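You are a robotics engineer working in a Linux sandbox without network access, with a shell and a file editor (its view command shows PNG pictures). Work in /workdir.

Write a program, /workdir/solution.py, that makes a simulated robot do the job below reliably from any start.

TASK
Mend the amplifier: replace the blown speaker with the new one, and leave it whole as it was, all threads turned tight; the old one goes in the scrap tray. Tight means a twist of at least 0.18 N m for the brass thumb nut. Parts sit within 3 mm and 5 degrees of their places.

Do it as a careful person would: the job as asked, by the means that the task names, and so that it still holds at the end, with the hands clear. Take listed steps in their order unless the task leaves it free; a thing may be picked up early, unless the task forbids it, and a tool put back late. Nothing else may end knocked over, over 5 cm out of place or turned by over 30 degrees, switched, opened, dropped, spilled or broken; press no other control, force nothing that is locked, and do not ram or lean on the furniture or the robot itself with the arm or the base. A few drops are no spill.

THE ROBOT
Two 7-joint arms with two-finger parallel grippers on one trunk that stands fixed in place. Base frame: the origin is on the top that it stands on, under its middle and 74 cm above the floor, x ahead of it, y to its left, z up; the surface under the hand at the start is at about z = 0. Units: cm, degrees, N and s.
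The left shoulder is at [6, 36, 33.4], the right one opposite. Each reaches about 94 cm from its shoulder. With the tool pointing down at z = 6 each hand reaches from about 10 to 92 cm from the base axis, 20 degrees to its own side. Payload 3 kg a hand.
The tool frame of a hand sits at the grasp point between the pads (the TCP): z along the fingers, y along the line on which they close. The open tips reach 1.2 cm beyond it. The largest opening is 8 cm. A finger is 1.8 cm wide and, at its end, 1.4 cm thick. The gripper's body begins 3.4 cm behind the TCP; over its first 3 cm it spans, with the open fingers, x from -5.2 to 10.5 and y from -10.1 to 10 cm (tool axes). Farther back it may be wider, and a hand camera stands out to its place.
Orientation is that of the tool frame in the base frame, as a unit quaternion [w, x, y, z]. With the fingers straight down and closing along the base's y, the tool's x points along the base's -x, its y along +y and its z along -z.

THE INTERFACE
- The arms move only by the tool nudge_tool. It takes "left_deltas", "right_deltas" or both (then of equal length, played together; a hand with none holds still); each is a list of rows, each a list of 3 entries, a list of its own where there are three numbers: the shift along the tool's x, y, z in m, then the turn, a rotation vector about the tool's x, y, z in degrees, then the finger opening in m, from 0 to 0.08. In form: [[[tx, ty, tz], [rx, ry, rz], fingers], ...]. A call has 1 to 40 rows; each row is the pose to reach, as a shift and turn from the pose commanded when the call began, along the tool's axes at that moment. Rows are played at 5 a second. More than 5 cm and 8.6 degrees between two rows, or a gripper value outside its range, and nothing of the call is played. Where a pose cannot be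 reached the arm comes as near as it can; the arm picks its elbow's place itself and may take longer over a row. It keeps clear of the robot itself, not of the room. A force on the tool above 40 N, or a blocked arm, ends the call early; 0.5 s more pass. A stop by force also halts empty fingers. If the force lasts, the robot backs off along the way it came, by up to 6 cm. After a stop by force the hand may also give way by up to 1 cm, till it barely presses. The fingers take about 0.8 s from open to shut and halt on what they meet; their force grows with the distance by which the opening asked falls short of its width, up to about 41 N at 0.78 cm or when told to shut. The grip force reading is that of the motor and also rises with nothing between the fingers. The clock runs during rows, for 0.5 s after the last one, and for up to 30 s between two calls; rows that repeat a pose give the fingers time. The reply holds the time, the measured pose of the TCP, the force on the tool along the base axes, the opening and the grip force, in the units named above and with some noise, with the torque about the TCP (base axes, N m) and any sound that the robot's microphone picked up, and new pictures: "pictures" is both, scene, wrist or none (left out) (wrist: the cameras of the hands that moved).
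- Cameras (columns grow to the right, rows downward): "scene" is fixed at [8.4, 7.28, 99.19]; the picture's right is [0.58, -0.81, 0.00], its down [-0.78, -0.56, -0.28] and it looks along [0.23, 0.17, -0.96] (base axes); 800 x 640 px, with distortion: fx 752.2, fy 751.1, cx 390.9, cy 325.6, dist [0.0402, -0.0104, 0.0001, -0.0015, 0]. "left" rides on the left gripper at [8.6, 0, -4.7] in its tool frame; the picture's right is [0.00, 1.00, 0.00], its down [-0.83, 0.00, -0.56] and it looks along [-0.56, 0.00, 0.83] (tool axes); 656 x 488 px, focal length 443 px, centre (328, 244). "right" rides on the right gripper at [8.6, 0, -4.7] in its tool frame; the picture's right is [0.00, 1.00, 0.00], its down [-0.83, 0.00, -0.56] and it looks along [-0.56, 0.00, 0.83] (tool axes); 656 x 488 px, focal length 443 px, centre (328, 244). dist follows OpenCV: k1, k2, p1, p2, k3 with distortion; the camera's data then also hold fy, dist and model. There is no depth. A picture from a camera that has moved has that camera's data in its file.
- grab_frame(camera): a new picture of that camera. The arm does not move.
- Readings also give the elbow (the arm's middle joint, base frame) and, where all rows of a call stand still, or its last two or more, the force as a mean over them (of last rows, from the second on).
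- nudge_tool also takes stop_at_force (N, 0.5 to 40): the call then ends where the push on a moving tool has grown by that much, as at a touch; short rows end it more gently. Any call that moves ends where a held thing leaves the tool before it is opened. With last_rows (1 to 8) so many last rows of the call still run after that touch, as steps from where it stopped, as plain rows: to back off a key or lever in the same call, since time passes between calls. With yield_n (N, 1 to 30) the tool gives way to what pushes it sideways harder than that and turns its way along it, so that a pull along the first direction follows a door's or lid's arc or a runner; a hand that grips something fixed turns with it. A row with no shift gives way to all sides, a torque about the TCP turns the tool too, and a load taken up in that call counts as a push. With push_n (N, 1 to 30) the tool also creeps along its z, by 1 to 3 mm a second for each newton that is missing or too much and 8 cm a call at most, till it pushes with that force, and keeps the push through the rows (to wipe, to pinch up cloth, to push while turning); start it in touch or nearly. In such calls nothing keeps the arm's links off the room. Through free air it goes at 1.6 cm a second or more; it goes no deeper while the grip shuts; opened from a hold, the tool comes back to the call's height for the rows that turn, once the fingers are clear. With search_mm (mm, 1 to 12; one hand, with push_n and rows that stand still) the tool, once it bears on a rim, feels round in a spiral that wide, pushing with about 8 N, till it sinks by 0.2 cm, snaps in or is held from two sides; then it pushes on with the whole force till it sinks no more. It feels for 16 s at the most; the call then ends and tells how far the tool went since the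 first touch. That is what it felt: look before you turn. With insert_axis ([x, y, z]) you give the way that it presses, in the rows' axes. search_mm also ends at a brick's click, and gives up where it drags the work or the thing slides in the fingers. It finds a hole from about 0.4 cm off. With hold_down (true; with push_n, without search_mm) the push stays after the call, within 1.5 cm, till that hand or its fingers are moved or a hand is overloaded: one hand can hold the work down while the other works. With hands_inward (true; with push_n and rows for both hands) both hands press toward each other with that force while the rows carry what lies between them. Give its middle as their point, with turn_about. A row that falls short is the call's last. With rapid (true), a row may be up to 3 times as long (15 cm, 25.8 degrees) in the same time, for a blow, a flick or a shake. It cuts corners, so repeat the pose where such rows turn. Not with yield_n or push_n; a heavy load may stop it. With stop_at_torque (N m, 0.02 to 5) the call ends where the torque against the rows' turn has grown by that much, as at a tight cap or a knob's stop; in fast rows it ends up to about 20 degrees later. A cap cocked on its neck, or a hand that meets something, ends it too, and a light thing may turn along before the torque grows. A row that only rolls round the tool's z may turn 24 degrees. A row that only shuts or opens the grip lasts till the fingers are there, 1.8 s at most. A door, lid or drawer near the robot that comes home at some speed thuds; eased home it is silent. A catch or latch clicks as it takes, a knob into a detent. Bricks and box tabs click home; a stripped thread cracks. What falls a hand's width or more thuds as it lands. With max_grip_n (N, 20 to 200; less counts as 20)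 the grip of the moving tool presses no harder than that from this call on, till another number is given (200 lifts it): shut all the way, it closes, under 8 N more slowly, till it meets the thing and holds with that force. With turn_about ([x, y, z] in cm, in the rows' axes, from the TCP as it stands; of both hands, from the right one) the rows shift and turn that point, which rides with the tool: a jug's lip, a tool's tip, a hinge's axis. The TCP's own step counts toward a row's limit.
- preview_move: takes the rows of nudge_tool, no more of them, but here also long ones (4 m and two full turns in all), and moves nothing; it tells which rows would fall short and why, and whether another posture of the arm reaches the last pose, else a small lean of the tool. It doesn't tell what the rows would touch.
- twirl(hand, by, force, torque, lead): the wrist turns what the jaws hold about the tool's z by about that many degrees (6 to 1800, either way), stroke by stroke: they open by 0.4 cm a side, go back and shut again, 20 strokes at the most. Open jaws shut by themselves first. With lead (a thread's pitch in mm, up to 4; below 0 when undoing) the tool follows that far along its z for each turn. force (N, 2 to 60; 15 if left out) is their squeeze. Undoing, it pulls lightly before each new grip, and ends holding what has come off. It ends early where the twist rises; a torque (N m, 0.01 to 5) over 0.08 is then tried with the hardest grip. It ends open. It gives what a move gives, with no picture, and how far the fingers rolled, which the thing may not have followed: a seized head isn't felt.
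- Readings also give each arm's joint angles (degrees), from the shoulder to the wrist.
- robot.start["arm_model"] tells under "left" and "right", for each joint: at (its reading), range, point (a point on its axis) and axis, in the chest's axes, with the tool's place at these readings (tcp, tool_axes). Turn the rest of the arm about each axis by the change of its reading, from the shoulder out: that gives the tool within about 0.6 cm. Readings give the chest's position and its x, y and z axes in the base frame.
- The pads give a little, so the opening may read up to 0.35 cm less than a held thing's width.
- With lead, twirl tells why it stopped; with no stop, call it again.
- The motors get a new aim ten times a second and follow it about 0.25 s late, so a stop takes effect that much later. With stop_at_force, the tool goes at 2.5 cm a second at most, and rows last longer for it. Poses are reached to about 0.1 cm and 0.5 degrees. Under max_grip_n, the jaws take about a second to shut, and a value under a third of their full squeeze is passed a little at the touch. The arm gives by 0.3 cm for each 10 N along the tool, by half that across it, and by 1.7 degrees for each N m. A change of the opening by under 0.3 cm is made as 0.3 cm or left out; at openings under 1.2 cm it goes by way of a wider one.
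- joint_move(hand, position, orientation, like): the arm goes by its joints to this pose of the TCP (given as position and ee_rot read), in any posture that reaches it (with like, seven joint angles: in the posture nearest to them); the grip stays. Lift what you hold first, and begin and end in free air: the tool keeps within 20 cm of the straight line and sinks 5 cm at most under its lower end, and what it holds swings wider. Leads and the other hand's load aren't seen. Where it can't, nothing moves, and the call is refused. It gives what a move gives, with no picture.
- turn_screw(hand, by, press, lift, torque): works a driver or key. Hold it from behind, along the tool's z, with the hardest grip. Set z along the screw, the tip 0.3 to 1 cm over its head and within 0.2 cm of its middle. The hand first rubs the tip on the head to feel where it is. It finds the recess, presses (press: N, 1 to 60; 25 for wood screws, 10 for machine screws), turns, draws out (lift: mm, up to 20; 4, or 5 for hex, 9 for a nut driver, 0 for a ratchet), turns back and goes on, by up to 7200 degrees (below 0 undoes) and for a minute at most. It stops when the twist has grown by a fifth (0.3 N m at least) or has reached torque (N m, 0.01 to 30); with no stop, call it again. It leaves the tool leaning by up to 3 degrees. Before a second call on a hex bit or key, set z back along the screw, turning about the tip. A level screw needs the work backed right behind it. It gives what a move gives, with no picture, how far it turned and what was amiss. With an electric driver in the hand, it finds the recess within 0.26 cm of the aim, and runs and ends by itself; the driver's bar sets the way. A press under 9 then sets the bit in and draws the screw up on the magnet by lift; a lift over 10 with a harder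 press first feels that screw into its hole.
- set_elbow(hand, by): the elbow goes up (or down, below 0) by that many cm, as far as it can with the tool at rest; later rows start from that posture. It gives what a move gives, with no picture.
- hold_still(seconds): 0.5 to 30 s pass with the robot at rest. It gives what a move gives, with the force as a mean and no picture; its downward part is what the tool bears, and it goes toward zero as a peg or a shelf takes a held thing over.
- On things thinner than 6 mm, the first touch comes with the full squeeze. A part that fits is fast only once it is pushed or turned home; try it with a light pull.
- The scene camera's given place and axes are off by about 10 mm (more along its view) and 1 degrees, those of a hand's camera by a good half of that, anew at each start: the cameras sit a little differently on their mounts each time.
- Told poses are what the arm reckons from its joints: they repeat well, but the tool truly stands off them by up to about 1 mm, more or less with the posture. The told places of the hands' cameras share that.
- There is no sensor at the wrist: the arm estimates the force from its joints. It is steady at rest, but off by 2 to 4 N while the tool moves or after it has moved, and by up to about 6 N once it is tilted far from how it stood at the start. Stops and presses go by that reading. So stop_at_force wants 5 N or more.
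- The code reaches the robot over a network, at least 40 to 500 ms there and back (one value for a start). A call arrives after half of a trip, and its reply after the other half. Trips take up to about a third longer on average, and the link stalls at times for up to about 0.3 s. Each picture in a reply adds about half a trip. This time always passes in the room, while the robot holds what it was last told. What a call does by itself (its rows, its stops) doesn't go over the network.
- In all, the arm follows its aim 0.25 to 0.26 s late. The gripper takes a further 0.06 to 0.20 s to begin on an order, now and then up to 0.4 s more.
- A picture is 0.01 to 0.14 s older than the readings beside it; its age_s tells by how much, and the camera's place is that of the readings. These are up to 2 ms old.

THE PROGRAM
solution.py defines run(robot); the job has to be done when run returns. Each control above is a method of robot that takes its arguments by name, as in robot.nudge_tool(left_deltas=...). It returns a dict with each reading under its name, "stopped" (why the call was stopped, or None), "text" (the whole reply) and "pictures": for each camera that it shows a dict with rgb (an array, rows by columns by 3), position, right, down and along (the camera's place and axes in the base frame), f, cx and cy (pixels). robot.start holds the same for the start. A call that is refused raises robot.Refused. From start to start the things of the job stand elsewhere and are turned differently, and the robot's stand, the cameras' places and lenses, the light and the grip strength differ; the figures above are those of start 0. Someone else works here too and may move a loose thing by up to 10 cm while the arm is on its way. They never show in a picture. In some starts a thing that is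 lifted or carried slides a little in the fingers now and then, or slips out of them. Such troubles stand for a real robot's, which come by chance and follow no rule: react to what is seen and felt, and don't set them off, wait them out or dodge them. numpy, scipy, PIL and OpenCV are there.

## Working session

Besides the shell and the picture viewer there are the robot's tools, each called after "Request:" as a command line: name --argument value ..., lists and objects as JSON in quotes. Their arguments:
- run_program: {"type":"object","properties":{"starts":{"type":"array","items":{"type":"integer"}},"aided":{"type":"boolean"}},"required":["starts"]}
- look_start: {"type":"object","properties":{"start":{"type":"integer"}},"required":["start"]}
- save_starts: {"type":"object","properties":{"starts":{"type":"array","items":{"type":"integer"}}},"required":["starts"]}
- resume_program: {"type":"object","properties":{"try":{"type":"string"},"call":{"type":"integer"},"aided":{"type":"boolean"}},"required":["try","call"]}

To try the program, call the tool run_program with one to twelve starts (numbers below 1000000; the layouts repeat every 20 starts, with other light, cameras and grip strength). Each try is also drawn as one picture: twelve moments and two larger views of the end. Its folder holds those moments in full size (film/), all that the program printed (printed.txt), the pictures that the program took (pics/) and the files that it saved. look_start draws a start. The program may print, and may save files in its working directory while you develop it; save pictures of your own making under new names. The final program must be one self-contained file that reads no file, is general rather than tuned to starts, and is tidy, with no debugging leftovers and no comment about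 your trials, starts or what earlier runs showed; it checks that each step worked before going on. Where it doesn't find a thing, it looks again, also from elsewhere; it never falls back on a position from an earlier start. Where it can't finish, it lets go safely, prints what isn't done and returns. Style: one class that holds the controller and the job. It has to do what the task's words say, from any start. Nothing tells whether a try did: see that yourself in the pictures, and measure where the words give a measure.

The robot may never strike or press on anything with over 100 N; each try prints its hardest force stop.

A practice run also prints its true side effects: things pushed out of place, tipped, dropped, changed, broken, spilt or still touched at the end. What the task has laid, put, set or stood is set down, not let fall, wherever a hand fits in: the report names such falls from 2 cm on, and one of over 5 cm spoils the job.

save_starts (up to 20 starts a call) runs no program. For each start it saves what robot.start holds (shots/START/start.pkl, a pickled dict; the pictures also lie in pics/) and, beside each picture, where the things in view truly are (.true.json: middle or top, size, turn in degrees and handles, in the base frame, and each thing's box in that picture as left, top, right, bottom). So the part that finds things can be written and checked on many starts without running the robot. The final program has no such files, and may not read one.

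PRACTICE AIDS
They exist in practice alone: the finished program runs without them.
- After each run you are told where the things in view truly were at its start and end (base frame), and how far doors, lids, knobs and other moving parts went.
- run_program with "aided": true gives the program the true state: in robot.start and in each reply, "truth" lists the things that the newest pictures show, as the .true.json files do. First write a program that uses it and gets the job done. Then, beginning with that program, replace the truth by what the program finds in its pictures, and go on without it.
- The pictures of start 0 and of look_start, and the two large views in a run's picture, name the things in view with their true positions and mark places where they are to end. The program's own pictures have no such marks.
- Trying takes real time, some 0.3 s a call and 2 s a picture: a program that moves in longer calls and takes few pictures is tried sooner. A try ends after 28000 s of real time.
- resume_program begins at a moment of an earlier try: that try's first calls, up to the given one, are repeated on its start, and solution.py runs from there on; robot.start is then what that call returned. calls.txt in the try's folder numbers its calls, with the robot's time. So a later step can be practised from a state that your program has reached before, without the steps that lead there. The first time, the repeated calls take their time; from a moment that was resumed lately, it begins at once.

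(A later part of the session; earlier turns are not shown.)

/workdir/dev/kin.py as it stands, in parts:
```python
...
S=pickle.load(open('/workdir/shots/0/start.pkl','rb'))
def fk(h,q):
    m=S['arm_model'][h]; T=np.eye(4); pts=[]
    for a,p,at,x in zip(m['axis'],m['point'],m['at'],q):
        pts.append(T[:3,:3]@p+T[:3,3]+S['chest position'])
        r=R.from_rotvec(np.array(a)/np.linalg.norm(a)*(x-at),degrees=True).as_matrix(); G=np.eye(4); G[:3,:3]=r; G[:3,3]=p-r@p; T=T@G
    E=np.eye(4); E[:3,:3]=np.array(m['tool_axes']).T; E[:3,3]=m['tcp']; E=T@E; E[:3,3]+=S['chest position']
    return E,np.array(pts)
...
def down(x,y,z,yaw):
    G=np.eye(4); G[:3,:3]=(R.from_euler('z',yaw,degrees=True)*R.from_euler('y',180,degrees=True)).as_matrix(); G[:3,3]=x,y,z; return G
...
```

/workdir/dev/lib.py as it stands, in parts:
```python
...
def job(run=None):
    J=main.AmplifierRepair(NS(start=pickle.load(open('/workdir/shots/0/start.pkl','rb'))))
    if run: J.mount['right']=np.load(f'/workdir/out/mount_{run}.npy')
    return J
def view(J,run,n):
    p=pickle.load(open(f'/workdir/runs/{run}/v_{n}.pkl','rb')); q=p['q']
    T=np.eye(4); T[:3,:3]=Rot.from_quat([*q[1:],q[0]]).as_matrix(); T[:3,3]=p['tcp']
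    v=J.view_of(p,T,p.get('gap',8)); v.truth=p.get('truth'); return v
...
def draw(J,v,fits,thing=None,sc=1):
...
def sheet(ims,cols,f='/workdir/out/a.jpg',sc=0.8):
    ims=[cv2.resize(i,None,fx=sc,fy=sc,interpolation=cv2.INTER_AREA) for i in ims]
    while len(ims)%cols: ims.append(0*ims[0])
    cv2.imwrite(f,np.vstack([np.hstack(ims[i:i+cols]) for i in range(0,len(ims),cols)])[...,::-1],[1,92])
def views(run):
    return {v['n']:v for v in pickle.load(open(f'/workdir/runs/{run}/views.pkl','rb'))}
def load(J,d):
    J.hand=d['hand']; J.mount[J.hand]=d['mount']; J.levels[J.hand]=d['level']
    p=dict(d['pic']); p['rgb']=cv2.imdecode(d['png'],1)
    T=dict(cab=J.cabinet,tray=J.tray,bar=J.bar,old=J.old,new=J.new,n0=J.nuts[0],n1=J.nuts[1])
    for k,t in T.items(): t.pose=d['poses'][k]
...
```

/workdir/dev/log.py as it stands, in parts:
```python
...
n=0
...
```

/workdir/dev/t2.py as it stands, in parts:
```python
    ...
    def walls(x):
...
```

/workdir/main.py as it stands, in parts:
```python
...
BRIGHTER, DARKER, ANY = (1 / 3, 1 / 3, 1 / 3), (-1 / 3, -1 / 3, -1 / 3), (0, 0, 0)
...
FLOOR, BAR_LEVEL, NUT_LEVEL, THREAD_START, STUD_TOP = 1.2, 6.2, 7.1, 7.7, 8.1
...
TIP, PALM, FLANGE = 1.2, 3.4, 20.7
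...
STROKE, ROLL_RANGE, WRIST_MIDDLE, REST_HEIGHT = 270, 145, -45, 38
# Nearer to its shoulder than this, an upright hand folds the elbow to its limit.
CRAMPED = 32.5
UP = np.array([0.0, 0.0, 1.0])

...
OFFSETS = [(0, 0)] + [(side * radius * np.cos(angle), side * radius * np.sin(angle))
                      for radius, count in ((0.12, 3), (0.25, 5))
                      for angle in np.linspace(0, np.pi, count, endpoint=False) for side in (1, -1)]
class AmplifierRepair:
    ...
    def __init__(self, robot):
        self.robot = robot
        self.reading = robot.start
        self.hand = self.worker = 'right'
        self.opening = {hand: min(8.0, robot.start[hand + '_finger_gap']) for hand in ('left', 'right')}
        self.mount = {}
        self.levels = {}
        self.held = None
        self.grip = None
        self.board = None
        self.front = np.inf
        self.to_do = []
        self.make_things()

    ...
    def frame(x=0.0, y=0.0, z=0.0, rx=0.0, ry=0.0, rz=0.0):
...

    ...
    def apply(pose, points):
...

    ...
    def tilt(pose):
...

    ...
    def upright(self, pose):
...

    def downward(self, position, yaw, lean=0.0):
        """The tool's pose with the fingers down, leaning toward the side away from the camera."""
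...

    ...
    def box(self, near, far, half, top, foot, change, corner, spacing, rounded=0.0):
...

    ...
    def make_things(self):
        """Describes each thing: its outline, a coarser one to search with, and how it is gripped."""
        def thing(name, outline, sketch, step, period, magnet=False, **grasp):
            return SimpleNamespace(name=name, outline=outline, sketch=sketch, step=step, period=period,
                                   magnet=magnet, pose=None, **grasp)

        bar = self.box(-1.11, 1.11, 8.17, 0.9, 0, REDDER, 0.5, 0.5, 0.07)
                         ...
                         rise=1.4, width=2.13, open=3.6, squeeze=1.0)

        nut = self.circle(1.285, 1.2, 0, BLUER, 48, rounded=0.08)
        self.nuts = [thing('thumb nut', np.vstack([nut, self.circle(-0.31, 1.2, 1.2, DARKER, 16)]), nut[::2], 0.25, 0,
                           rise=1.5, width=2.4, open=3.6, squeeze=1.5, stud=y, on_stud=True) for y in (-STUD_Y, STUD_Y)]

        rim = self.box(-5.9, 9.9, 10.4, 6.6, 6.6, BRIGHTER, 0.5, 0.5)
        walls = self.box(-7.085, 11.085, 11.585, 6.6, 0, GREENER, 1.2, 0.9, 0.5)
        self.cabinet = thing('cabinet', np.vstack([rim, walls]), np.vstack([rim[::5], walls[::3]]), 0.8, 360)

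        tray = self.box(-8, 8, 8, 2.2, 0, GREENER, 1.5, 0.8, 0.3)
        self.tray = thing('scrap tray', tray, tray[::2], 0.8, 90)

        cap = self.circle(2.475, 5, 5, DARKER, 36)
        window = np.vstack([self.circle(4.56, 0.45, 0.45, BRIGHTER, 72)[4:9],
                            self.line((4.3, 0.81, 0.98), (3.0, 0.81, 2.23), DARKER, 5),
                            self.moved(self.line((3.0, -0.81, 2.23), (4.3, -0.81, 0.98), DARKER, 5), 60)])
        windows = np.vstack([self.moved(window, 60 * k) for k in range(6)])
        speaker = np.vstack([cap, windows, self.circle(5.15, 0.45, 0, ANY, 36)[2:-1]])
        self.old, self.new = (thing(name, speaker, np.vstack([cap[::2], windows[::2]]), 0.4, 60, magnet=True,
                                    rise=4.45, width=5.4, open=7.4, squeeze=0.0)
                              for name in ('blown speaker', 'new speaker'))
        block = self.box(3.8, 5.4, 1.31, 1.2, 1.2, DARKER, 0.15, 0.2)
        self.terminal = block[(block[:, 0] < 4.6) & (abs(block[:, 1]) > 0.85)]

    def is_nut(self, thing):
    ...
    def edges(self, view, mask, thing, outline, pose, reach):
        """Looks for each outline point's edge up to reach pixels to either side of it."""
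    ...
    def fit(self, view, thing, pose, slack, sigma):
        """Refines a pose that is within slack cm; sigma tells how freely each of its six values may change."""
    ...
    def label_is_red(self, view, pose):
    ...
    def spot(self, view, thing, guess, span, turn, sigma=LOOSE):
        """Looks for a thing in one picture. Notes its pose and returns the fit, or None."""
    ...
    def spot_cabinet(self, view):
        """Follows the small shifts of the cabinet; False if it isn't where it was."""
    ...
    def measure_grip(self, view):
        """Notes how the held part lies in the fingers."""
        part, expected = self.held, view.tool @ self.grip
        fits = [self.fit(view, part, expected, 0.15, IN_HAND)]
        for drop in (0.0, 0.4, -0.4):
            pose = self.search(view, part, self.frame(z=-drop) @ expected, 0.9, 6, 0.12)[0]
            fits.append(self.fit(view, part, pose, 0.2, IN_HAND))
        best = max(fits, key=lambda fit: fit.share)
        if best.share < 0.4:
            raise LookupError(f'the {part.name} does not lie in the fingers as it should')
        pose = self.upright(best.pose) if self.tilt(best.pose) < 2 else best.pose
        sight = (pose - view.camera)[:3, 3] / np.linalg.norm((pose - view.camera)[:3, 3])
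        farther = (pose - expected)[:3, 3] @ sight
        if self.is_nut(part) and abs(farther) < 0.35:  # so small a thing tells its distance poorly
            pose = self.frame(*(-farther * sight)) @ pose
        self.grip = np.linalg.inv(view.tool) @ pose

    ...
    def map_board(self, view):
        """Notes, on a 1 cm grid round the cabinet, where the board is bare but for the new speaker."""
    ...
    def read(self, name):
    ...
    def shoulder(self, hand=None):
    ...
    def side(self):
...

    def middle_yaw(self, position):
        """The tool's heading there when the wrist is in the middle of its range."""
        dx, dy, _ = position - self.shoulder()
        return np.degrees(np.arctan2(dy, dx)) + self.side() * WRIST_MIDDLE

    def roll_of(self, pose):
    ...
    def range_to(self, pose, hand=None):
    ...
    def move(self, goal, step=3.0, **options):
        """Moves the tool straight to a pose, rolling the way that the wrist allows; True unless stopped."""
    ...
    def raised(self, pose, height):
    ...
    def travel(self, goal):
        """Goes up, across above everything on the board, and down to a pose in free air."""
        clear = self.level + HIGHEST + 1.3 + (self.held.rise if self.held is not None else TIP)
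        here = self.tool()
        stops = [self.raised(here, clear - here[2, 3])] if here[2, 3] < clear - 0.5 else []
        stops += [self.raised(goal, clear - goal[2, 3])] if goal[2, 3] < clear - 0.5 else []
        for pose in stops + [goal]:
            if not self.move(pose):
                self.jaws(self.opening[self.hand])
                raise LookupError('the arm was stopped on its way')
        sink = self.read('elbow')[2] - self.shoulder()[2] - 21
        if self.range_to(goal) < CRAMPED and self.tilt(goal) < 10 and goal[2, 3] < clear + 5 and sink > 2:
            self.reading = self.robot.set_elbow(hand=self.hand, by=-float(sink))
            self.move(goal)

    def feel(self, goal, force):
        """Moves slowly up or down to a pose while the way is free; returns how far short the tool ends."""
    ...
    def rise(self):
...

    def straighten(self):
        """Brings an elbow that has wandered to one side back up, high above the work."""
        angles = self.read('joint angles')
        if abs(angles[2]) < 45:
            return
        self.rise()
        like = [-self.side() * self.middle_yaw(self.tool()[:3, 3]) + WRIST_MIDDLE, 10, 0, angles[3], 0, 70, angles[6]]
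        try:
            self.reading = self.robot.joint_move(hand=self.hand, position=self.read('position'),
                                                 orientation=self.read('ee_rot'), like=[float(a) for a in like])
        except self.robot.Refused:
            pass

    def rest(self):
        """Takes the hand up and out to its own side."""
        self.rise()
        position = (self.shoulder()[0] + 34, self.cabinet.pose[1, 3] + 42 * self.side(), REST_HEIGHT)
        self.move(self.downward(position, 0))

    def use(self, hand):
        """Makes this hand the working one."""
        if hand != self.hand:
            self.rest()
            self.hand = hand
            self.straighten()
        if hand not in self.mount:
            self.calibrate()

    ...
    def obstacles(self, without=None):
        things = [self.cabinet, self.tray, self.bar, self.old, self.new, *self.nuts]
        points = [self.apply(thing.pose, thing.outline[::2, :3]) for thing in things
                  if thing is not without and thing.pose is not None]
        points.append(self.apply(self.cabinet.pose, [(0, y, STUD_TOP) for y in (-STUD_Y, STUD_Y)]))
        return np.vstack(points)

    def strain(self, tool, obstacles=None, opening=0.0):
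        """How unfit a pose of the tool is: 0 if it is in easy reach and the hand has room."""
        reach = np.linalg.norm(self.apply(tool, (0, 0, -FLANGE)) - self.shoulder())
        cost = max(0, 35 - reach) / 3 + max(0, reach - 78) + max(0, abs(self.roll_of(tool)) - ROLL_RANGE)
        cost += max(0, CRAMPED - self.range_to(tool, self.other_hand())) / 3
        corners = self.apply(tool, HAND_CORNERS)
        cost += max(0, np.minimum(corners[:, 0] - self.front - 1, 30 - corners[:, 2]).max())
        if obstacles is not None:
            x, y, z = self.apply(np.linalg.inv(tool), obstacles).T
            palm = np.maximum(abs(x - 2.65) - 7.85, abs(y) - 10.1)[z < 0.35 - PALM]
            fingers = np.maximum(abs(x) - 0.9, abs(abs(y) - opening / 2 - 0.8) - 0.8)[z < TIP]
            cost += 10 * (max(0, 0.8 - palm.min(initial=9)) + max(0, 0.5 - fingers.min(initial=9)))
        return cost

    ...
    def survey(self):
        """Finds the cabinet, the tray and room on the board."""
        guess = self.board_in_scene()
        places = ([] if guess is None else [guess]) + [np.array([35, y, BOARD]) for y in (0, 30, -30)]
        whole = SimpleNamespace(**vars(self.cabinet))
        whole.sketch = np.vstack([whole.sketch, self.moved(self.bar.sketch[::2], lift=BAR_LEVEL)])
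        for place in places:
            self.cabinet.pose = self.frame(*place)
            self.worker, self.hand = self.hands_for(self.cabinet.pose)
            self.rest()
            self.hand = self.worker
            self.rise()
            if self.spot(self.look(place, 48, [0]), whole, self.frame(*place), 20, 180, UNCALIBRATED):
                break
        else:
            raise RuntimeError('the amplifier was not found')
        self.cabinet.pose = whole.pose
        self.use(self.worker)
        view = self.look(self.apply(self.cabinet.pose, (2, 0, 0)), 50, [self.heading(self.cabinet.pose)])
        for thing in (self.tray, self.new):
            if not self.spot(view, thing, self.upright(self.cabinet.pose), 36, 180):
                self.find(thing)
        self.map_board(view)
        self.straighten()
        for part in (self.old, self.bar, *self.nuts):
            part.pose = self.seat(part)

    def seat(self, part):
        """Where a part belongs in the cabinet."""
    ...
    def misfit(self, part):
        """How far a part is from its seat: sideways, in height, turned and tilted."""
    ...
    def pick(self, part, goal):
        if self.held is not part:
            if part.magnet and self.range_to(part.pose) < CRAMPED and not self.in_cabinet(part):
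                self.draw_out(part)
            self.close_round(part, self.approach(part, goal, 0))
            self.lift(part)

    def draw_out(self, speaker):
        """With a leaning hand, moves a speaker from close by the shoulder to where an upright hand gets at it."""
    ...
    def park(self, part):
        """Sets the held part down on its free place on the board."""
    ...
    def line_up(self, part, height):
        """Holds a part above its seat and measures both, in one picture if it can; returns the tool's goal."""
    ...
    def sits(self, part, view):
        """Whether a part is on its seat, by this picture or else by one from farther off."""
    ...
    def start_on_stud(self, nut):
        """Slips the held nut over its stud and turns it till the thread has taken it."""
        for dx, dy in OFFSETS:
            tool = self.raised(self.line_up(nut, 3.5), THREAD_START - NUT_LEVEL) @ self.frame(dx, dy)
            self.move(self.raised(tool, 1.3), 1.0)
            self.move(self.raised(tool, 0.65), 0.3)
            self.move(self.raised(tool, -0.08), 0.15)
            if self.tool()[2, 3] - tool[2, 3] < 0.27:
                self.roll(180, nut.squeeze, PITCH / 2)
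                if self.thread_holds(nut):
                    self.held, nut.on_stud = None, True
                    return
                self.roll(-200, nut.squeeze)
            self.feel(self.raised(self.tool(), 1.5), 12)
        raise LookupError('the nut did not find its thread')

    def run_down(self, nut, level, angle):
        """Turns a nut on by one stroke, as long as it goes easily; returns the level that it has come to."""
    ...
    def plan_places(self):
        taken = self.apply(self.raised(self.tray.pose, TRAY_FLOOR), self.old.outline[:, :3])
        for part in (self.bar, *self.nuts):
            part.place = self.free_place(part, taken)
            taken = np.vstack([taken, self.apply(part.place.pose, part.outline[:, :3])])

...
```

View /workdir/out/a.jpg

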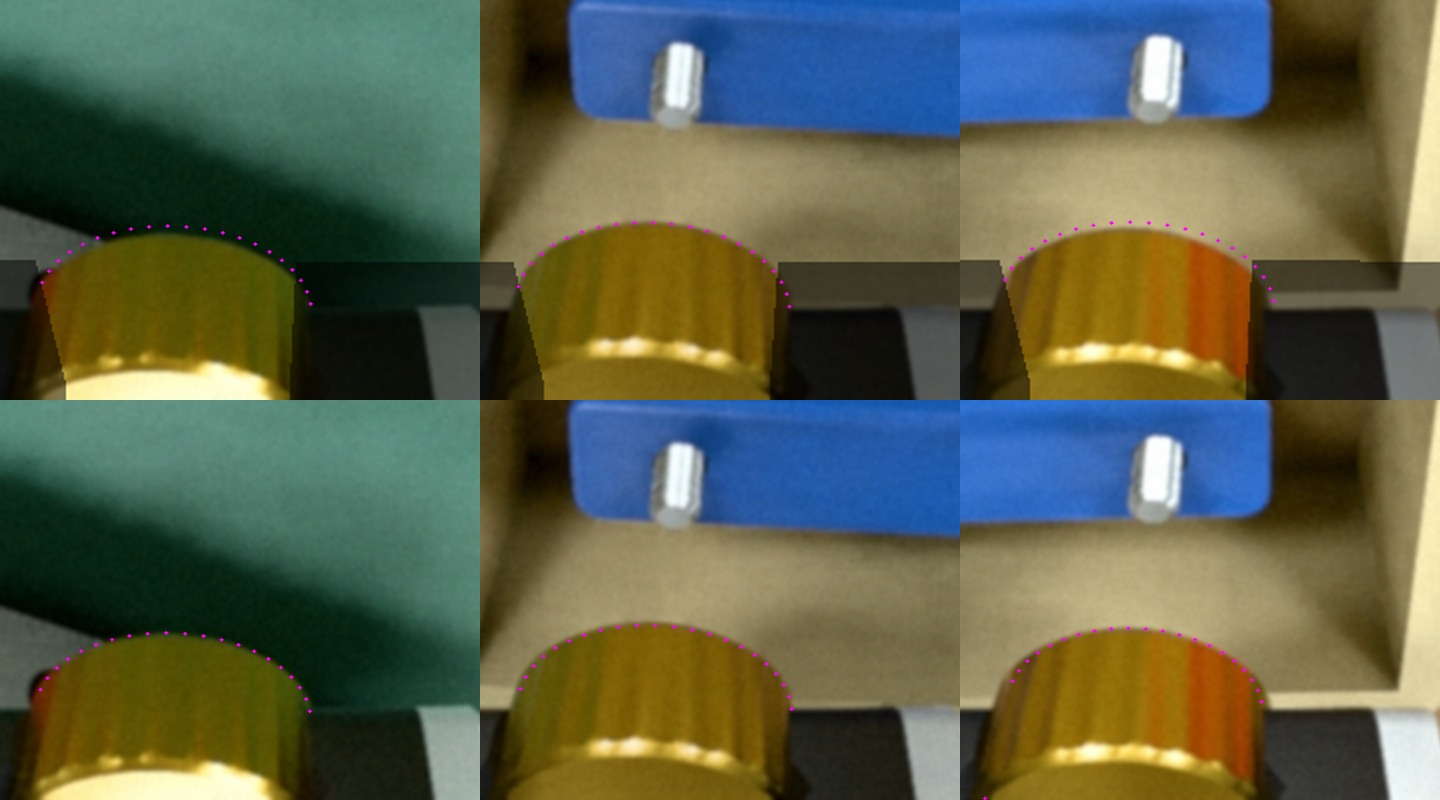

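```bash
cd /workdir && cat dev/kin.py; for s in 1 18; do echo == $s; grep -n "STEP fit_new\|STEP fit_bar" runs/015_start$s/log.txt; done; python dev/log.py 015_start1 188 226 j | sed -E 's/ M=\S+//; s/ g=\S+//; s/stops so far[^|]*//' | cut -c1-230
```

```text
import pickle,numpy as np
from scipy.spatial.transform import Rotation as R
from scipy.optimize import least_squares
S=pickle.load(open('/workdir/shots/0/start.pkl','rb'))
def fk(h,q):
    m=S['arm_model'][h]; T=np.eye(4); pts=[]
    for a,p,at,x in zip(m['axis'],m['point'],m['at'],q):
        pts.append(T[:3,:3]@p+T[:3,3]+S['chest position'])
        r=R.from_rotvec(np.array(a)/np.linalg.norm(a)*(x-at),degrees=True).as_matrix(); G=np.eye(4); G[:3,:3]=r; G[:3,3]=p-r@p; T=T@G
    E=np.eye(4); E[:3,:3]=np.array(m['tool_axes']).T; E[:3,3]=m['tcp']; E=T@E; E[:3,3]+=S['chest position']
    return E,np.array(pts)
def ik(h,G,q0,fix=None):
    lo,hi=np.array(S['arm_model'][h]['range']).T
    def res(q):
        E,_=fk(h,q); r=[*(E[:3,3]-G[:3,3]),*R.from_matrix(E[:3,:3]@G[:3,:3].T).as_rotvec(degrees=True)/3]
        return r+[(q[fix[0]]-fix[1])/3] if fix else r
    s=least_squares(res,np.clip(q0,lo+.1,hi-.1),bounds=(lo,hi)); return s.x,np.sqrt(2*s.cost)
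def down(x,y,z,yaw):
    G=np.eye(4); G[:3,:3]=(R.from_euler('z',yaw,degrees=True)*R.from_euler('y',180,degrees=True)).as_matrix(); G[:3,3]=x,y,z; return G
if __name__=='__main__':
    np.set_printoptions(precision=0,suppress=True,linewidth=200)
    for P in ((30,19,6.5),(30,19,15.7),(25.6,40.8,5.35),(25.6,40.8,11.35),(25.6,40.8,16),(28.2,42.5,5.35)):
        print(P)
        for sg in (1,-1):
            q=np.array([0,-30,60*sg,160,60*sg,40,-45.])
            for j5 in range(20,165,15):
                q,e=ik('left',down(*P,-45),q,(4,j5*sg)); print('  ',q,round(e,2),fk('left',q)[1][3]) if e<0.5 else None
== 1
234:   # STEP fit_new 170
325:   # STEP fit_bar 222
== 18
232:   # STEP fit_new 168
335:   # STEP fit_bar 226
188 t=376.1 l n=1 PIC p=[30.86,37.54,26.31] F=[-1.7,1.3,0.1] gap=8.0 j=[-13,-30,20,156,-6,83,-26] el=[-2,31,65]
   # spot new speaker True [26.9  39.69  0.99][  -0.2    0.  -115.4] ['0.97/154']
189 t=383.3 l n=15 p=[26.92,39.7,11.35] F=[-1.9,0.5,3.9] gap=7.39 j=[-77,-27,57,174,60,64,10] el=[10,24,64]
190 t=384.1 l n=1 PIC p=[26.93,39.7,11.33] F=[-2.0,0.2,4.0] gap=7.39 j=[-77,-26,57,174,59,64,10] el=[10,25,64]
   # spot new speaker True [26.93 39.68  0.94][   0.1   -0.  -115.5] ['0.95/132']
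191 t=385.2 l n=2 p=[26.94,39.68,7.92] F=[-3.9,1.0,1.2] gap=7.39 j=[-84,-11,63,173,58,49,9] el=[13,33,65]
192 t=387.2 l n=7 {force': 8} p=[26.86,39.7,5.39] F=[-3.7,1.0,1.3] gap=7.39 j=[-87,4,63,173,51,35,12] el=[14,41,65]
193 t=388.9 l n=1 p=[26.86,39.7,5.38] F=[-3.1,0.7,3.1] gap=5.36 j=[-87,4,63,173,51,35,12] el=[14,41,65]
194 t=390.9 l n=7 {force': 14} p=[26.91,39.68,8.2] F=[-2.9,1.3,-0.8] gap=5.36 j=[-84,-14,65,173,60,51,8] el=[13,31,65]
195 t=392.1 l n=3 p=[26.87,39.67,14.97] F=[-5.1,0.5,-2.2] gap=5.36 j=[-75,-40,54,174,58,77,12] el=[8,18,61]
196 t=393.9 l n=5 p=[40.02,40.07,15.06] F=[-4.2,0.3,-0.5] gap=5.36 j=[-91,-17,73,154,54,64,24] el=[14,29,64]
197 t=395.2 l n=3 p=[39.91,39.95,8.35] F=[-3.1,0.1,0.1] gap=5.36 j=[-89,18,67,157,25,34,41] el=[14,49,62]
198 t=396.0 l n=1 PIC p=[39.85,39.99,8.36] F=[-2.5,-0.9,-0.6] gap=5.36 j=[-89,18,67,157,25,34,41] el=[14,49,62]
   # grip new speaker [-2.49 -0.03  3.63][  13.    31.8 -156.1] ['0.92/65', '0.92/65', '0.91/66', '0.91/65']
199 t=397.4 l n=2 p=[39.95,39.92,6.54] F=[-2.6,0.1,-0.7] gap=5.36 j=[-83,22,61,157,22,30,43] el=[15,51,61]
200 t=399.1 l n=5 {force': 7} p=[40.0,40.0,5.39] F=[-2.4,0.9,-1.7] gap=5.38 j=[-80,25,57,156,20,28,43] el=[16,52,60]| stopped in row 5 (left hand): the force on the tool changed by as much as was asked; the commanded pose now lies
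201 t=400.1 l n=2 {force': 7} p=[40.0,40.0,5.38] F=[-2.5,0.8,-1.1] gap=5.38 j=[-80,25,57,156,20,28,43] el=[16,52,60]| stopped in row 2 (left hand): the force on the tool changed by as much as was asked; the commanded pose now lies
202 t=401.1 l n=1 p=[40.01,40.01,5.39] F=[-2.7,0.2,1.8] gap=6.46 j=[-80,25,57,156,20,28,43] el=[16,52,60]
203 t=402.7 l n=5 p=[40.03,40.04,11.3] F=[-2.6,0.2,1.4] gap=6.46 j=[-100,8,81,156,35,43,37] el=[13,43,64]
204 t=403.5 l n=1 PIC p=[40.04,40.02,11.31] F=[-2.8,0.5,1.4] gap=6.46 j=[-100,9,81,156,34,43,37] el=[13,43,64]
   # spot new speaker True [40.01 40.01  0.95][   0.    -0.1 -115.2] ['0.95/132']
205 t=406.6 l n=12 p=[39.98,40.02,11.46] F=[-1.9,2.0,1.1] gap=7.38 j=[-71,-15,74,165,37,24,-8] el=[12,28,64]
206 t=407.4 l n=1 PIC p=[39.98,40.02,11.46] F=[-2.1,2.0,0.7] gap=7.38 j=[-71,-15,74,165,37,24,-8] el=[12,28,64]
   # spot new speaker True [39.95 40.    0.96][  -0.1    0.  -115.2] ['0.87/117']
207 t=408.8 l n=2 p=[40.02,39.98,7.84] F=[-2.2,2.2,-0.1] gap=7.38 j=[-114,-9,116,164,34,14,-6] el=[16,31,64]
208 t=410.8 l n=7 {force': 8} p=[39.92,40.01,5.36] F=[-1.6,2.4,1.3] gap=7.38 j=[-132,-15,138,161,51,13,-18] el=[19,29,62]
209 t=412.5 l n=1 p=[39.9,40.01,5.36] F=[-1.8,1.2,1.1] gap=5.38 j=[-132,-15,138,161,51,13,-18] el=[19,29,62]
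210 t=414.5 l n=7 {force': 14} p=[39.89,40.06,8.25] F=[-1.7,1.8,-2.7] gap=5.38 j=[-110,-7,111,165,27,14,-1] el=[16,32,64]
211 t=416.1 l n=3 p=[39.87,39.99,14.97] F=[-1.5,2.4,-3.8] gap=5.38 j=[-58,-23,60,164,38,34,-8] el=[7,25,64]
212 t=422.9 l n=31 p=[30.0,18.93,15.61] F=[0.5,2.2,-1.6] gap=5.38 j=[6,-28,39,173,32,34,-206] el=[-4,32,64]
213 t=423.8 l set_e n=0 {'hand': 'left','by': -9.799999999999997} p=[30.0,18.96,15.61] F=[0.4,2.3,-1.3] gap=5.38 j=[6,-29,39,173,32,34,-206] el=[-4,32,64] left hand out of reach,approached as far as the arm can: row 1
214 t=424.6 l n=1 p=[29.91,18.86,15.62] F=[0.2,1.7,-1.2] gap=5.38 j=[7,-29,39,173,32,34,-206] el=[-4,32,64]
215 t=425.4 l n=1 PIC p=[29.91,18.86,15.62] F=[0.1,1.7,-1.2] gap=5.38 j=[7,-29,39,173,32,34,-206] el=[-4,32,64]
   # grip new speaker [-0.06 -0.01  4.39][ -0.    0.1 140.5] ['0.74/81', '0.67/81', '0.42/89', '0.48/81']
   # cab True [29.94 18.89  0.97][-0.   0.  -0.5] ['0.71/54']
216 t=430.1 l n=18 {force': 10} p=[29.98,18.77,8.79] F=[-0.8,2.8,-0.8] gap=5.38 j=[-2,-7,45,174,23,12,-200] el=[8,30,66]
217 t=431.3 l n=3 p=[29.96,18.94,7.94] F=[-1.6,1.3,0.0] gap=5.38 j=[-6,-4,47,174,18,9,-196] el=[10,30,65]
218 t=433.2 l n=5 {force': 11} p=[30.11,18.72,6.53] F=[-0.8,1.0,-0.8] gap=5.38 j=[-20,3,48,172,-23,6,-169] el=[15,33,65]| | stopped in row 5 (left hand): the force on the tool passed its limit at 40
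219 t=434.3 l n=1 {force': 11} p=[29.99,18.82,6.51] F=[-0.4,2.6,-0.6] gap=5.38 j=[-18,3,46,172,-25,6,-167] el=[15,33,65]| | stopped in row 1 (left hand): the force on the tool changed by as much as 
220 t=435.3 l n=1 p=[30.01,18.73,6.39] F=[0.1,2.5,3.3] gap=6.46 j=[-16,4,44,172,-28,6,-165] el=[15,33,64]| 
221 t=438.3 l n=5 p=[30.03,18.8,12.4] F=[-1.0,0.4,0.8] gap=6.46 j=[65,-18,-39,174,-30,24,-164] el=[9,42,65]| 
222 t=439.1 l n=1 PIC p=[30.03,18.8,12.37] F=[-1.0,0.4,0.8] gap=6.46 j=[65,-18,-40,174,-30,24,-164] el=[9,42,65]| 
   # cab True [29.96 18.88  0.99][-0.   0.  -0.5] ['0.80/65']
   # spot new speaker True [29.93 18.82  2.16][-0.   0.1 -1. ] ['0.85/117']
   # misfit new speaker [0.08 0.02 0.53 0.1 ]
   # STEP fit_bar 222
223 t=441.7 l n=9 p=[29.96,18.85,38.11] F=[-1.8,3.3,0.8] gap=6.46 j=[64,-54,-22,153,-18,79,-166] el=[0,56,58]| 
224 t=447.9 l n=28 p=[40.06,60.87,37.92] F=[-0.6,-0.9,0.1] gap=6.46 j=[-10,-26,-23,136,-10,69,-27] el=[-1,38,65]| 
225 t=448.7 r n=1 p=[40.05,-23.01,37.99] F=[-0.5,1.8,1.5] gap=6.48 j=[-113,45,142,143,-27,77,45] el=[4,-54,60]| 
226 t=452.2 r n=14 p=[19.85,-1.93,11.76] F=[0.0,2.0,-0.2] gap=3.58 j=[-52,6,117,162,-15,22,-12] el=[12,-31,65]| 
```

```bash
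cd /workdir && cat > /tmp/k.py <<'E'
import sys; sys.path.insert(0,'/workdir/dev')
from kin import *
import json
np.set_printoptions(precision=0,suppress=True,linewidth=200)
print(S['arm_model']['left']['range'], S['arm_model']['right']['range'])
print(np.round(fk('left',np.zeros(7))[1],1).tolist())
sh=np.array([6,36,33.4])
def swivel(q):
    E,p=fk('left',q); w=p[5]; a=(w-sh)/np.linalg.norm(w-sh); e=p[3]-sh; e-=a*(e@a); up=np.array([0,0,1.]); up-=a*a[2]; up/=np.linalg.norm(up)
    return np.degrees(np.arctan2(e@np.cross(a,up),e@up))
lo,hi=np.array(S['arm_model']['left']['range']).T
def iks(G,sw,q0):
    def res(q):
        E,_=fk('left',q); return [*(E[:3,3]-G[:3,3]),*R.from_matrix(E[:3,:3]@G[:3,:3].T).as_rotvec(degrees=True)/3,(swivel(q)-sw)/5]
    s=least_squares(res,np.clip(q0,lo+.1,hi-.1),bounds=(lo,hi)); return s.x,np.sqrt(2*s.cost)
for sw in (30,45,60):
  print('swivel',sw)
  for P in ((30,19,6.5),(30,19,15.7),(30,19,30),(40,40,5.35),(40,40,15),(40,40,26),(36,50,5.35),(42,50,5.35),(42,50,26)):
    az=np.degrees(np.arctan2(P[1]-36,P[0]-6))
    q,e=iks(down(*P,az),sw,[az-55,-45,70,163,62,55,-45.]); print(P,q,round(e,2),fk('left',q)[1][3],'az',round(az))
for t in json.load(open([f for f in __import__('glob').glob('/workdir/shots/0/pics/*scene*true.json')][0])): print(t)
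E
python /tmp/k.py | cut -c1-250; for s in 18 2 14; do grep -A1 "set_e" runs/015_start$s/log.txt | grep "^[0-9]" | sed -E 's/ M=\[[^]]*\]//; s/ F=\[[^]]*\]//' | cut -c1-230; done
```

```text
[[-164.0, 164.0], [-99.0, 99.0], [-164.0, 164.0], [6.0, 174.0], [-164.0, 164.0], [-33.0, 179.0], [-209.0, 119.0]] [[-164.0, 164.0], [-99.0, 99.0], [-164.0, 164.0], [6.0, 174.0], [-164.0, 164.0], [-33.0, 179.0], [-209.0, 119.0]]
[[6.0, 36.0, 33.4], [6.0, 36.0, 33.4], [6.0, 36.0, 65.0], [14.2, 36.0, 65.0], [6.0, 36.0, 103.4], [6.0, 36.0, 103.4], [-2.8, 36.0, 114.1]]
swivel 30
(30, 19, 6.5) [-46. -30. 104. 166.  79.  30. -53.] 0.0 [-0. 18. 60.] az -35
(30, 19, 15.7) [ -8. -36.  57. 171.  48.  42. -32.] 0.0 [-8. 27. 62.] az -35
(30, 19, 30) [  5. -52.  29. 163.  25.  68. -21.] 0.0 [-15.  34.  58.] az -35
(40, 40, 5.35) [-103.  -32.  114.  157.   76.   30.  -52.] 0.0 [18. 19. 58.] az 7
(40, 40, 15) [-67. -32.  72. 163.  51.  40. -35.] 0.0 [ 8. 20. 62.] az 7
(40, 40, 26) [-48. -41.  43. 159.  32.  58. -25.] 0.0 [-1. 20. 61.] az 7
(36, 50, 5.35) [-120.  -32.  113.  159.   78.   30.  -53.] 0.0 [22. 23. 59.] az 25
(42, 50, 5.35) [-126.  -34.  119.  151.   70.   31.  -49.] 0.0 [24. 23. 57.] az 21
(42, 50, 26) [-73. -36.  52. 152.  33.  57. -26.] 0.0 [ 8. 20. 62.] az 21
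swivel 45
(30, 19, 6.5) [-41. -45. 102. 165.  87.  44. -55.] 0.0 [-6. 15. 55.] az -35
(30, 19, 15.7) [-18. -49.  69. 170.  62.  53. -41.] 0.0 [-12.  22.  57.] az -35
(30, 19, 30) [ -8. -59.  40. 162.  36.  74. -31.] 0.0 [-17.  27.  55.] az -35
(40, 40, 5.35) [-95. -46. 108. 157.  85.  44. -55.] 0.0 [16. 12. 53.] az 7
(40, 40, 15) [-74. -46.  79. 161.  64.  52. -44.] 0.0 [ 8. 13. 57.] az 7
(40, 40, 26) [-61. -51.  55. 158.  44.  66. -35.] 0.0 [ 1. 14. 57.] az 7
(36, 50, 5.35) [-111.  -46.  108.  158.   86.   43.  -56.] 0.0 [22. 16. 54.] az 25
(42, 50, 5.35) [-117.  -48.  111.  150.   81.   44.  -53.] 0.0 [24. 17. 53.] az 21
(42, 50, 26) [-86. -47.  62. 150.  46.  65. -35.] 0.0 [12. 15. 58.] az 21
swivel 60
(30, 19, 6.5) [-37. -59. 101. 165.  92.  57. -56.] 0.0 [-11.  13.  48.] az -35
(30, 19, 15.7) [-24. -62.  76. 168.  71.  66. -47.] 0.0 [-16.  18.  50.] az -35
(30, 19, 30) [-19. -69.  48. 160.  45.  82. -40.] 0.0 [-18.  21.  50.] az -35
(40, 40, 5.35) [-90. -61. 105. 157.  91.  57. -56.] 0.0 [14.  7. 47.] az 7
(40, 40, 15) [-77. -60.  83. 160.  73.  65. -49.] 0.0 [ 8.  8. 50.] az 7
(40, 40, 26) [-71. -63.  61. 156.  54.  76. -42.] 0.0 [ 4.  9. 51.] az 7
(36, 50, 5.35) [-106.  -60.  105.  158.   92.   57.  -56.] 0.0 [22. 11. 47.] az 25
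(42, 50, 5.35) [-111.  -62.  106.  149.   88.   58.  -55.] 0.0 [24. 12. 46.] az 21
(42, 50, 26) [-94. -60.  67. 149.  56.  76. -43.] 0.0 [15. 11. 52.] az 21
time_s
things
215 t=448.0 l set_e n=0 {'hand': 'left', 'by': -9.100000000000001} p=[30.03, 18.74, 15.71] gap=5.36 g=33.9 j=[-21, -53, 73, 169, 66, 58, -188] el=[-14, 20, 54] 
216 t=448.9 l nudge n=1 {} p=[30.0, 18.79, 15.8] gap=5.36 g=34.2 j=[-20, -54, 72, 169, 65, 58, -188] el=[-14, 20, 54] left joints allow a turn about the tool's z of: [50.0, -310.0]
211 t=433.4 l set_e n=0 {'hand': 'left', 'by': -7.280000000000001} p=[29.9, 18.88, 15.54] gap=5.34 g=42.1 j=[-20, -52, 72, 169, 64, 56, -37] el=[-13, 21, 55] stops so far: 2, the hardest at 40 N
212 t=434.3 l nudge n=1 {} p=[29.9, 18.87, 15.55] gap=5.34 g=41.7 j=[-20, -52, 72, 169, 64, 56, -36] el=[-13, 21, 55] left joints allow a turn about the tool's z of: [200.0, -160.0] | stops so far: 2, the hardest at 40 N
204 t=421.8 l set_e n=0 {'hand': 'left', 'by': -8.480000000000004} p=[30.01, 18.86, 15.7] gap=5.35 g=38.6 j=[88, -46, -68, 170, -60, 50, -54] el=[13, 57, 58] left hand out of reach, approached as far as the arm can: row 1
205 t=422.6 l nudge n=1 {} p=[29.98, 18.86, 15.7] gap=5.35 g=39.2 j=[88, -46, -68, 170, -60, 50, -54] el=[13, 57, 58] left joints allow a turn about the tool's z of: [10.0, -190.0]
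210 t=430.6 l set_e n=0 {'hand': 'left', 'by': -3.210000000000001} p=[29.8, 18.88, 15.66] gap=5.35 g=38.7 j=[87, -46, -67, 170, -60, 50, -53] el=[13, 57, 58] left hand out of reach, approached as far as the arm can: row 1
211 t=431.4 l nudge n=1 {} p=[29.8, 18.89, 15.57] gap=5.35 g=38.6 j=[87, -46, -68, 170, -60, 50, -53] el=[13, 57, 58] left joints allow a turn about the tool's z of: [10.0, -190.0]
221 t=451.8 l set_e n=0 {'hand': 'left', 'by': -10.39} p=[29.75, 18.76, 12.59] gap=7.34 g=0.0 j=[86, -29, -66, 171, -54, 34, -10] el=[13, 49, 63] left hand out of reach, approached as far as the arm can: row 1
222 t=452.7 l nudge n=1 {} p=[29.86, 18.76, 12.49] gap=7.34 g=0.1 j=[87, -29, -67, 171, -53, 33, -10] el=[13, 49, 63] left joints allow a turn about the tool's z of: [10.0, -140.0]
230 t=463.8 l set_e n=0 {'hand': 'left', 'by': -3.0900000000000034} p=[29.81, 18.82, 15.6] gap=5.29 g=38.6 j=[161, 51, -109, 169, 64, 55, -87] el=[-13, 21, 55] 
231 t=464.6 l nudge n=1 {} p=[29.81, 18.91, 15.61] gap=5.29 g=39.2 j=[160, 53, -108, 169, 65, 57, -88] el=[-14, 20, 54] left joints allow a turn about the tool's z of: [120.0, -210.0]
```

```bash
cd /workdir && cat > /tmp/a.py <<'E'
import sys; sys.path.insert(0,'/workdir/dev')
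from lib import *
J=job()
ims=[]
for s in (1,18,2,14):
    V=views(f'015_start{s}'); n=sorted(V)[-1]
    v=load(J,V[n]); J.spot(v,J.cabinet,J.upright(J.cabinet.pose),1.5,10); J.spot_cabinet(v)
    fs=[]
    for p in (J.new,J.bar,*J.nuts):
        f=J.fit(v,p,J.seat(p),0.3,main.STEADY); p.pose=f.pose; print(s,n,p.name,round(f.share,2),f.edges.seen,J.misfit(p)); fs.append((p,f.pose))
    print(J.label_is_red(v,J.new.pose))
    ims.append(draw(J,v,fs))
sheet(ims,2,sc=1)
E
python /tmp/a.py
```

```text
1 453 new speaker 0.74 135 [0.1  0.   0.31 0.1 ]
1 453 clamp bar 0.48 102 [0.09 0.01 0.07 0.  ]
1 453 thumb nut 0.92 64 [0.02 0.01 0.   0.02]
1 453 thumb nut 0.94 64 [0.03 0.01 0.   0.01]
False
18 394 new speaker 0.74 134 [0.09 0.   0.03 0.07]
18 394 clamp bar 0.6 102 [0.19 0.01 0.24 0.02]
18 394 thumb nut 0.94 64 [0.03 0.   0.   0.01]
18 394 thumb nut 0.94 64 [0.03 0.   0.   0.  ]
False
2 392 new speaker 0.55 78 [0.1  0.01 0.04 0.02]
2 392 clamp bar 0.4 42 [0.06 0.   0.14 0.01]
2 392 thumb nut 1.0 64 [0.01 0.   0.   0.01]
2 392 thumb nut 0.0 0 [0. 0. 0. 0.]
False
14 404 new speaker 0.73 134 [0.17 0.   0.04 0.06]
14 404 clamp bar 0.6 102 [0.19 0.01 0.18 0.02]
14 404 thumb nut 0.94 64 [0.03 0.   0.   0.01]
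14 404 thumb nut 0.94 64 [0.02 0.01 0.   0.  ]
False
```

View /workdir/out/a.jpg

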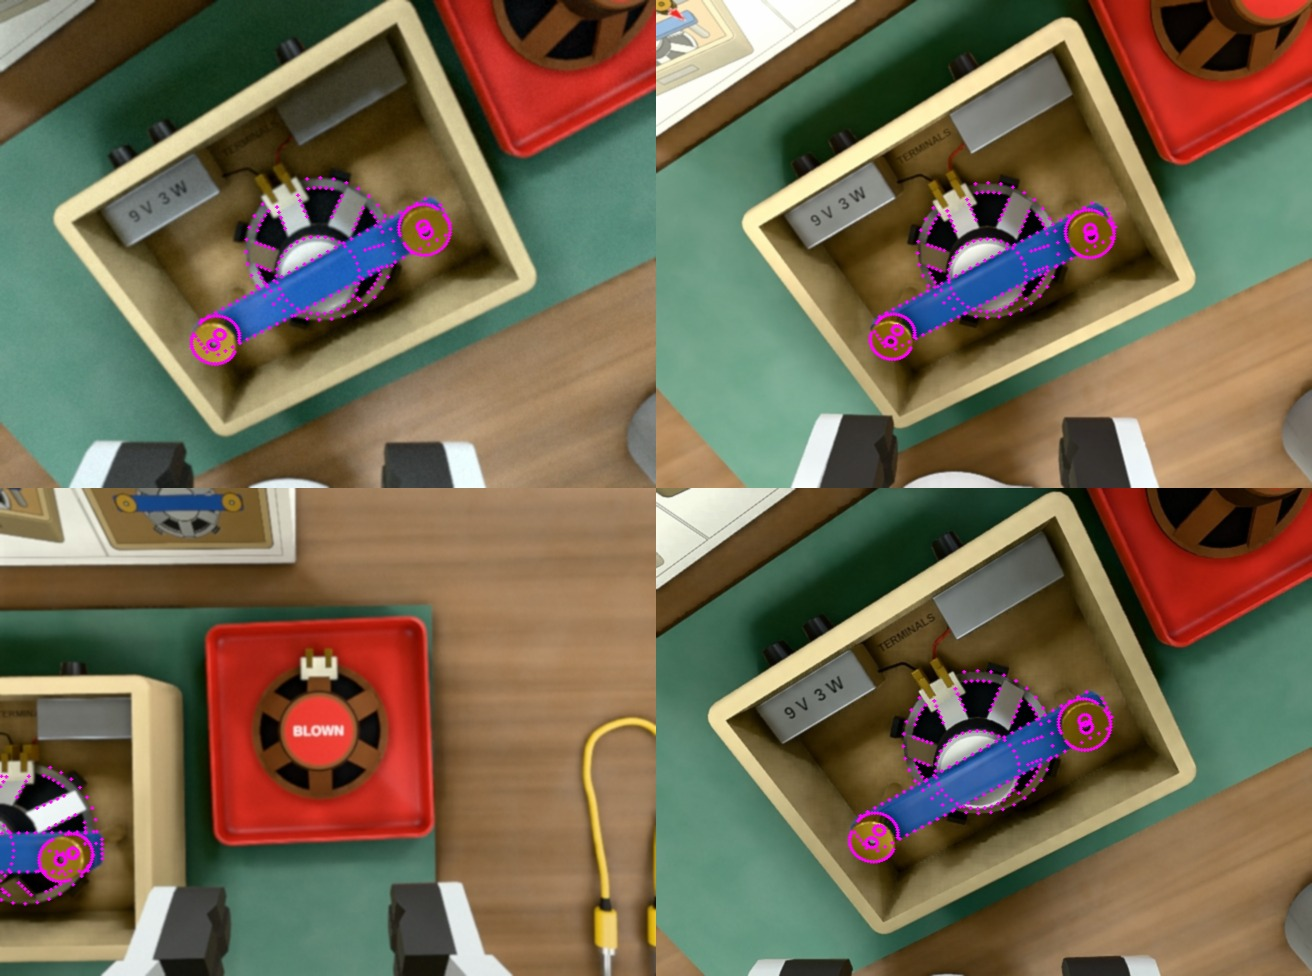

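```bash
cd /workdir && cp main.py dev/main_v2.py && python - <<'E'
s=open('main.py').read()
def rep(a,b,n=1):
    global s
    assert s.count(a)==n,(a,s.count(a)); s=s.replace(a,b)

# nut in hand
rep("""        best = max(fits, key=lambda fit: fit.share)
""","""        best = max(fits, key=lambda fit: fit.share - 0.3 * np.linalg.norm((fit.pose - expected)[:3, 3]))
""")
rep("""        sight = (pose - view.camera)[:3, 3] / np.linalg.norm((pose - view.camera)[:3, 3])
        farther = (pose - expected)[:3, 3] @ sight
        if self.is_nut(part) and abs(farther) < 0.35:  # so small a thing tells its distance poorly
            pose = self.frame(*(-farther * sight)) @ pose
""","""        if self.is_nut(part):  # so small a thing tells its distance poorly
            sight = (pose - view.camera)[:3, 3] / np.linalg.norm((pose - view.camera)[:3, 3])
            pose = self.frame(*(sight * ((expected - pose)[:3, 3] @ sight))) @ pose
""")
rep("""        for dx, dy in OFFSETS:
            tool = self.raised(self.line_up(nut, 3.5), THREAD_START - NUT_LEVEL) @ self.frame(dx, dy)
""","""        for dx, dy in OFFSETS:
            tool = self.raised(self.line_up(nut, 3.5), THREAD_START - NUT_LEVEL) @ self.frame(dx, dy)
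            if np.linalg.norm(self.grip[:3, 3] - nut.rise * UP) > 0.3:
                self.park(nut)
                raise LookupError('the nut has slid in the fingers')
""")
rep("""            self.feel(self.raised(self.tool(), 1.5), 12)
        raise LookupError('the nut did not find its thread')
""","""            self.feel(self.raised(self.tool(), 1.5), 12)
        self.park(nut)
        raise LookupError('the nut did not find its thread')
""")
rep("""for radius, count in ((0.12, 3), (0.25, 5))""","""for radius, count in ((0.13, 2), (0.25, 4))""")

# inspect
rep("for part in (self.bar, *self.nuts):\n            if not self.sits(part, view):","for part in (self.new, *self.nuts):\n            if not self.sits(part, view):")

# posture
rep("""# Nearer to its shoulder than this, an upright hand folds the elbow to its limit.
CRAMPED = 32.5
""","""# Nearer to its shoulder than this, an upright hand needs the elbow swung inward by so much.
CRAMPED, SWING = 32.5, 50
""")
rep("""        self.mount = {}
""","""        self.swing = {'left': 0, 'right': 0}
        self.mount = {}
""")
rep("""    def middle_yaw(self, position):
        \"\"\"The tool's heading there when the wrist is in the middle of its range.\"\"\"
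        dx, dy, _ = position - self.shoulder()
        return np.degrees(np.arctan2(dy, dx)) + self.side() * WRIST_MIDDLE
""","""    def bearing(self, position):
        dx, dy, _ = position - self.shoulder()
        return np.degrees(np.arctan2(dy, dx))

    def middle_yaw(self, position):
        \"\"\"The tool's heading there when the wrist is in the middle of its range.\"\"\"
        return self.bearing(position) + self.side() * (WRIST_MIDDLE + self.swing[self.hand])
""")
rep("""        sink = self.read('elbow')[2] - self.shoulder()[2] - 21
        if self.range_to(goal) < CRAMPED and self.tilt(goal) < 10 and goal[2, 3] < clear + 5 and sink > 2:
            self.reading = self.robot.set_elbow(hand=self.hand, by=-float(sink))
            self.move(goal)
""","")
a=s.index("    def straighten(self):"); b=s.index("    def rest(self):")
s=s[:a]+'''    def set_posture(self, swing):
        """High above the work, puts the elbow straight up, or swings it inward by this angle."""
        if swing == self.swing[self.hand] and (swing or abs(self.read('joint angles')[2]) < 45):
            return
        self.rise()
        position = self.tool()[:3, 3]
        x, y, z, w = Rotation.from_matrix(self.downward(position, self.bearing(position))[:3, :3]).as_quat()
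        like = [-self.side() * self.bearing(position) - 0.95 * swing, -20 - 0.85 * swing, 0.75 * swing,
                self.read('joint angles')[3], 0.7 * swing, 80, -0.6 * swing]
        try:
            self.reading = self.robot.joint_move(hand=self.hand, position=position.tolist(),
                                                 orientation=[w, x, y, z], like=[float(a) for a in like])
            self.swing[self.hand] = swing
        except self.robot.Refused:
            print('The arm keeps its posture.')

'''+s[b:]
rep("            self.straighten()\n        if hand not in","            self.set_posture(0)\n        if hand not in")
rep("        self.map_board(view)\n        self.straighten()\n","        self.map_board(view)\n        self.set_posture(0)\n")
rep("""                self.draw_out(part)
            self.close_round""","""                self.draw_out(part)
            if part.magnet and self.range_to(goal) < CRAMPED:
                self.set_posture(SWING)
            self.close_round""")

# clearance
rep("""        points = [self.apply(thing.pose, thing.outline[::2, :3]) for thing in things
""","""        points = [self.apply(thing.pose, thing.body[:, :3]) for thing in things
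""")
rep("""        def thing(name, outline, sketch, step, period, magnet=False, **grasp):
            return SimpleNamespace(name=name, outline=outline, sketch=sketch, step=step, period=period,
                                   magnet=magnet, pose=None, **grasp)
""","""        def thing(name, outline, sketch, step, period, body=None, magnet=False, **grasp):
            return SimpleNamespace(name=name, outline=outline, sketch=sketch, step=step, period=period,
                                   body=sketch if body is None else body, magnet=magnet, pose=None, **grasp)
""")
rep("""        self.cabinet = thing('cabinet', np.vstack([rim, walls]), np.vstack([rim[::5], walls[::3]]), 0.8, 360)
""","""        self.cabinet = thing('cabinet', np.vstack([rim, walls]), np.vstack([rim[::5], walls[::3]]), 0.8, 360,
                             np.vstack([rim, self.box(-7.085, 11.085, 11.585, 6.6, 0, ANY, 0.2, 0.5)]))
""")
rep("""thing('scrap tray', tray, tray[::2], 0.8, 90)""","""thing('scrap tray', tray, tray[::2], 0.8, 90, self.box(-8, 8, 8, 2.2, 0, ANY, 0.3, 0.4))""")
rep("""np.vstack([cap[::2], windows[::2]]), 0.4, 60, magnet=True,
                                    rise""","""np.vstack([cap[::2], windows[::2]]), 0.4, 60, speaker, magnet=True,
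                                    rise""")
rep("""            fingers = np.maximum(abs(x) - 0.9, abs(abs(y) - opening / 2 - 0.8) - 0.8)[z < TIP]
            cost += 10 * (max(0, 0.8 - palm.min(initial=9)) + max(0, 0.5 - fingers.min(initial=9)))
""","""            half = 0.75 + 0.18 * (TIP - z)
            fingers = np.maximum(abs(x) - 1.05, abs(abs(y) - opening / 2 - half) - half)[z < TIP]
            for room in (palm.min(initial=9) - 0.3, fingers.min(initial=9)):
                cost += 10 * max(0, 0.5 - room) + max(0, 1.0 - room)
""")
open('main.py','w').write(s)
E
cat > /tmp/k2.py <<'E'
exec(open('/tmp/k.py').read().split('for sw in')[0])
for sw in (0,50):
  for P in ((30,19,38),(40,40,38),(36,50,38),(42,50,38),(30,45,38),(40,60,38)):
    az=np.degrees(np.arctan2(P[1]-36,P[0]-6))
    like=np.array([-az-.95*sw,-20-.85*sw,.75*sw,150,.7*sw,80,-.6*sw])
    q,e=iks(down(*P,az),sw,like); print(sw,P,q,round(e,2),'like',like)
E
python /tmp/k2.py | tail -12; ls dev; cat dev/t_plan.py 2>/dev/null | head -40
```

```text
0 (30, 19, 38) [ 35. -49.  -0. 154.  -0.  76.  -0.] 0.0 like [ 35. -20.   0. 150.   0.  80.  -0.]
0 (40, 40, 38) [ -7. -39.   0. 148.   0.  71.  -0.] 0.0 like [ -7. -20.   0. 150.   0.  80.  -0.]
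0 (36, 50, 38) [-25. -42.   0. 149.   0.  72.  -0.] 0.0 like [-25. -20.   0. 150.   0.  80.  -0.]
0 (42, 50, 38) [-21. -31.   0. 142.   0.  69.  -0.] 0.0 like [-21. -20.   0. 150.   0.  80.  -0.]
0 (30, 45, 38) [-21. -58.   0. 158.   0.  80.  -0.] 0.0 like [-21. -20.   0. 150.   0.  80.  -0.]
0 (40, 60, 38) [-35. -25.   0. 137.   0.  68.  -0.] 0.0 like [-35. -20.   0. 150.   0.  80.  -0.]
50 (30, 19, 38) [-12. -62.  35. 152.  31.  86. -32.] 0.0 like [-12. -62.  38. 150.  35.  80. -30.]
50 (40, 40, 38) [-62. -56.  42. 145.  34.  84. -33.] 0.0 like [-54. -62.  38. 150.  35.  80. -30.]
50 (36, 50, 38) [-79. -58.  41. 147.  34.  84. -33.] 0.0 like [-73. -62.  38. 150.  35.  80. -30.]
50 (42, 50, 38) [-85. -52.  49. 139.  37.  83. -33.] 0.0 like [-69. -62.  38. 150.  35.  80. -30.]
50 (30, 45, 38) [-63. -68.  29. 156.  27.  89. -30.] 0.0 like [-68. -62.  38. 150.  35.  80. -30.]
50 (40, 60, 38) [-105.  -49.   54.  134.   39.   82.  -33.] 0.0 like [-83. -62.  38. 150.  35.  80. -30.]
after_torque.py
build.sh
kin.py
lib.py
log.py
main_v1.py
main_v2.py
t1.py
t2.py
t3.py
t4.py
t5.py
wrap.py
```

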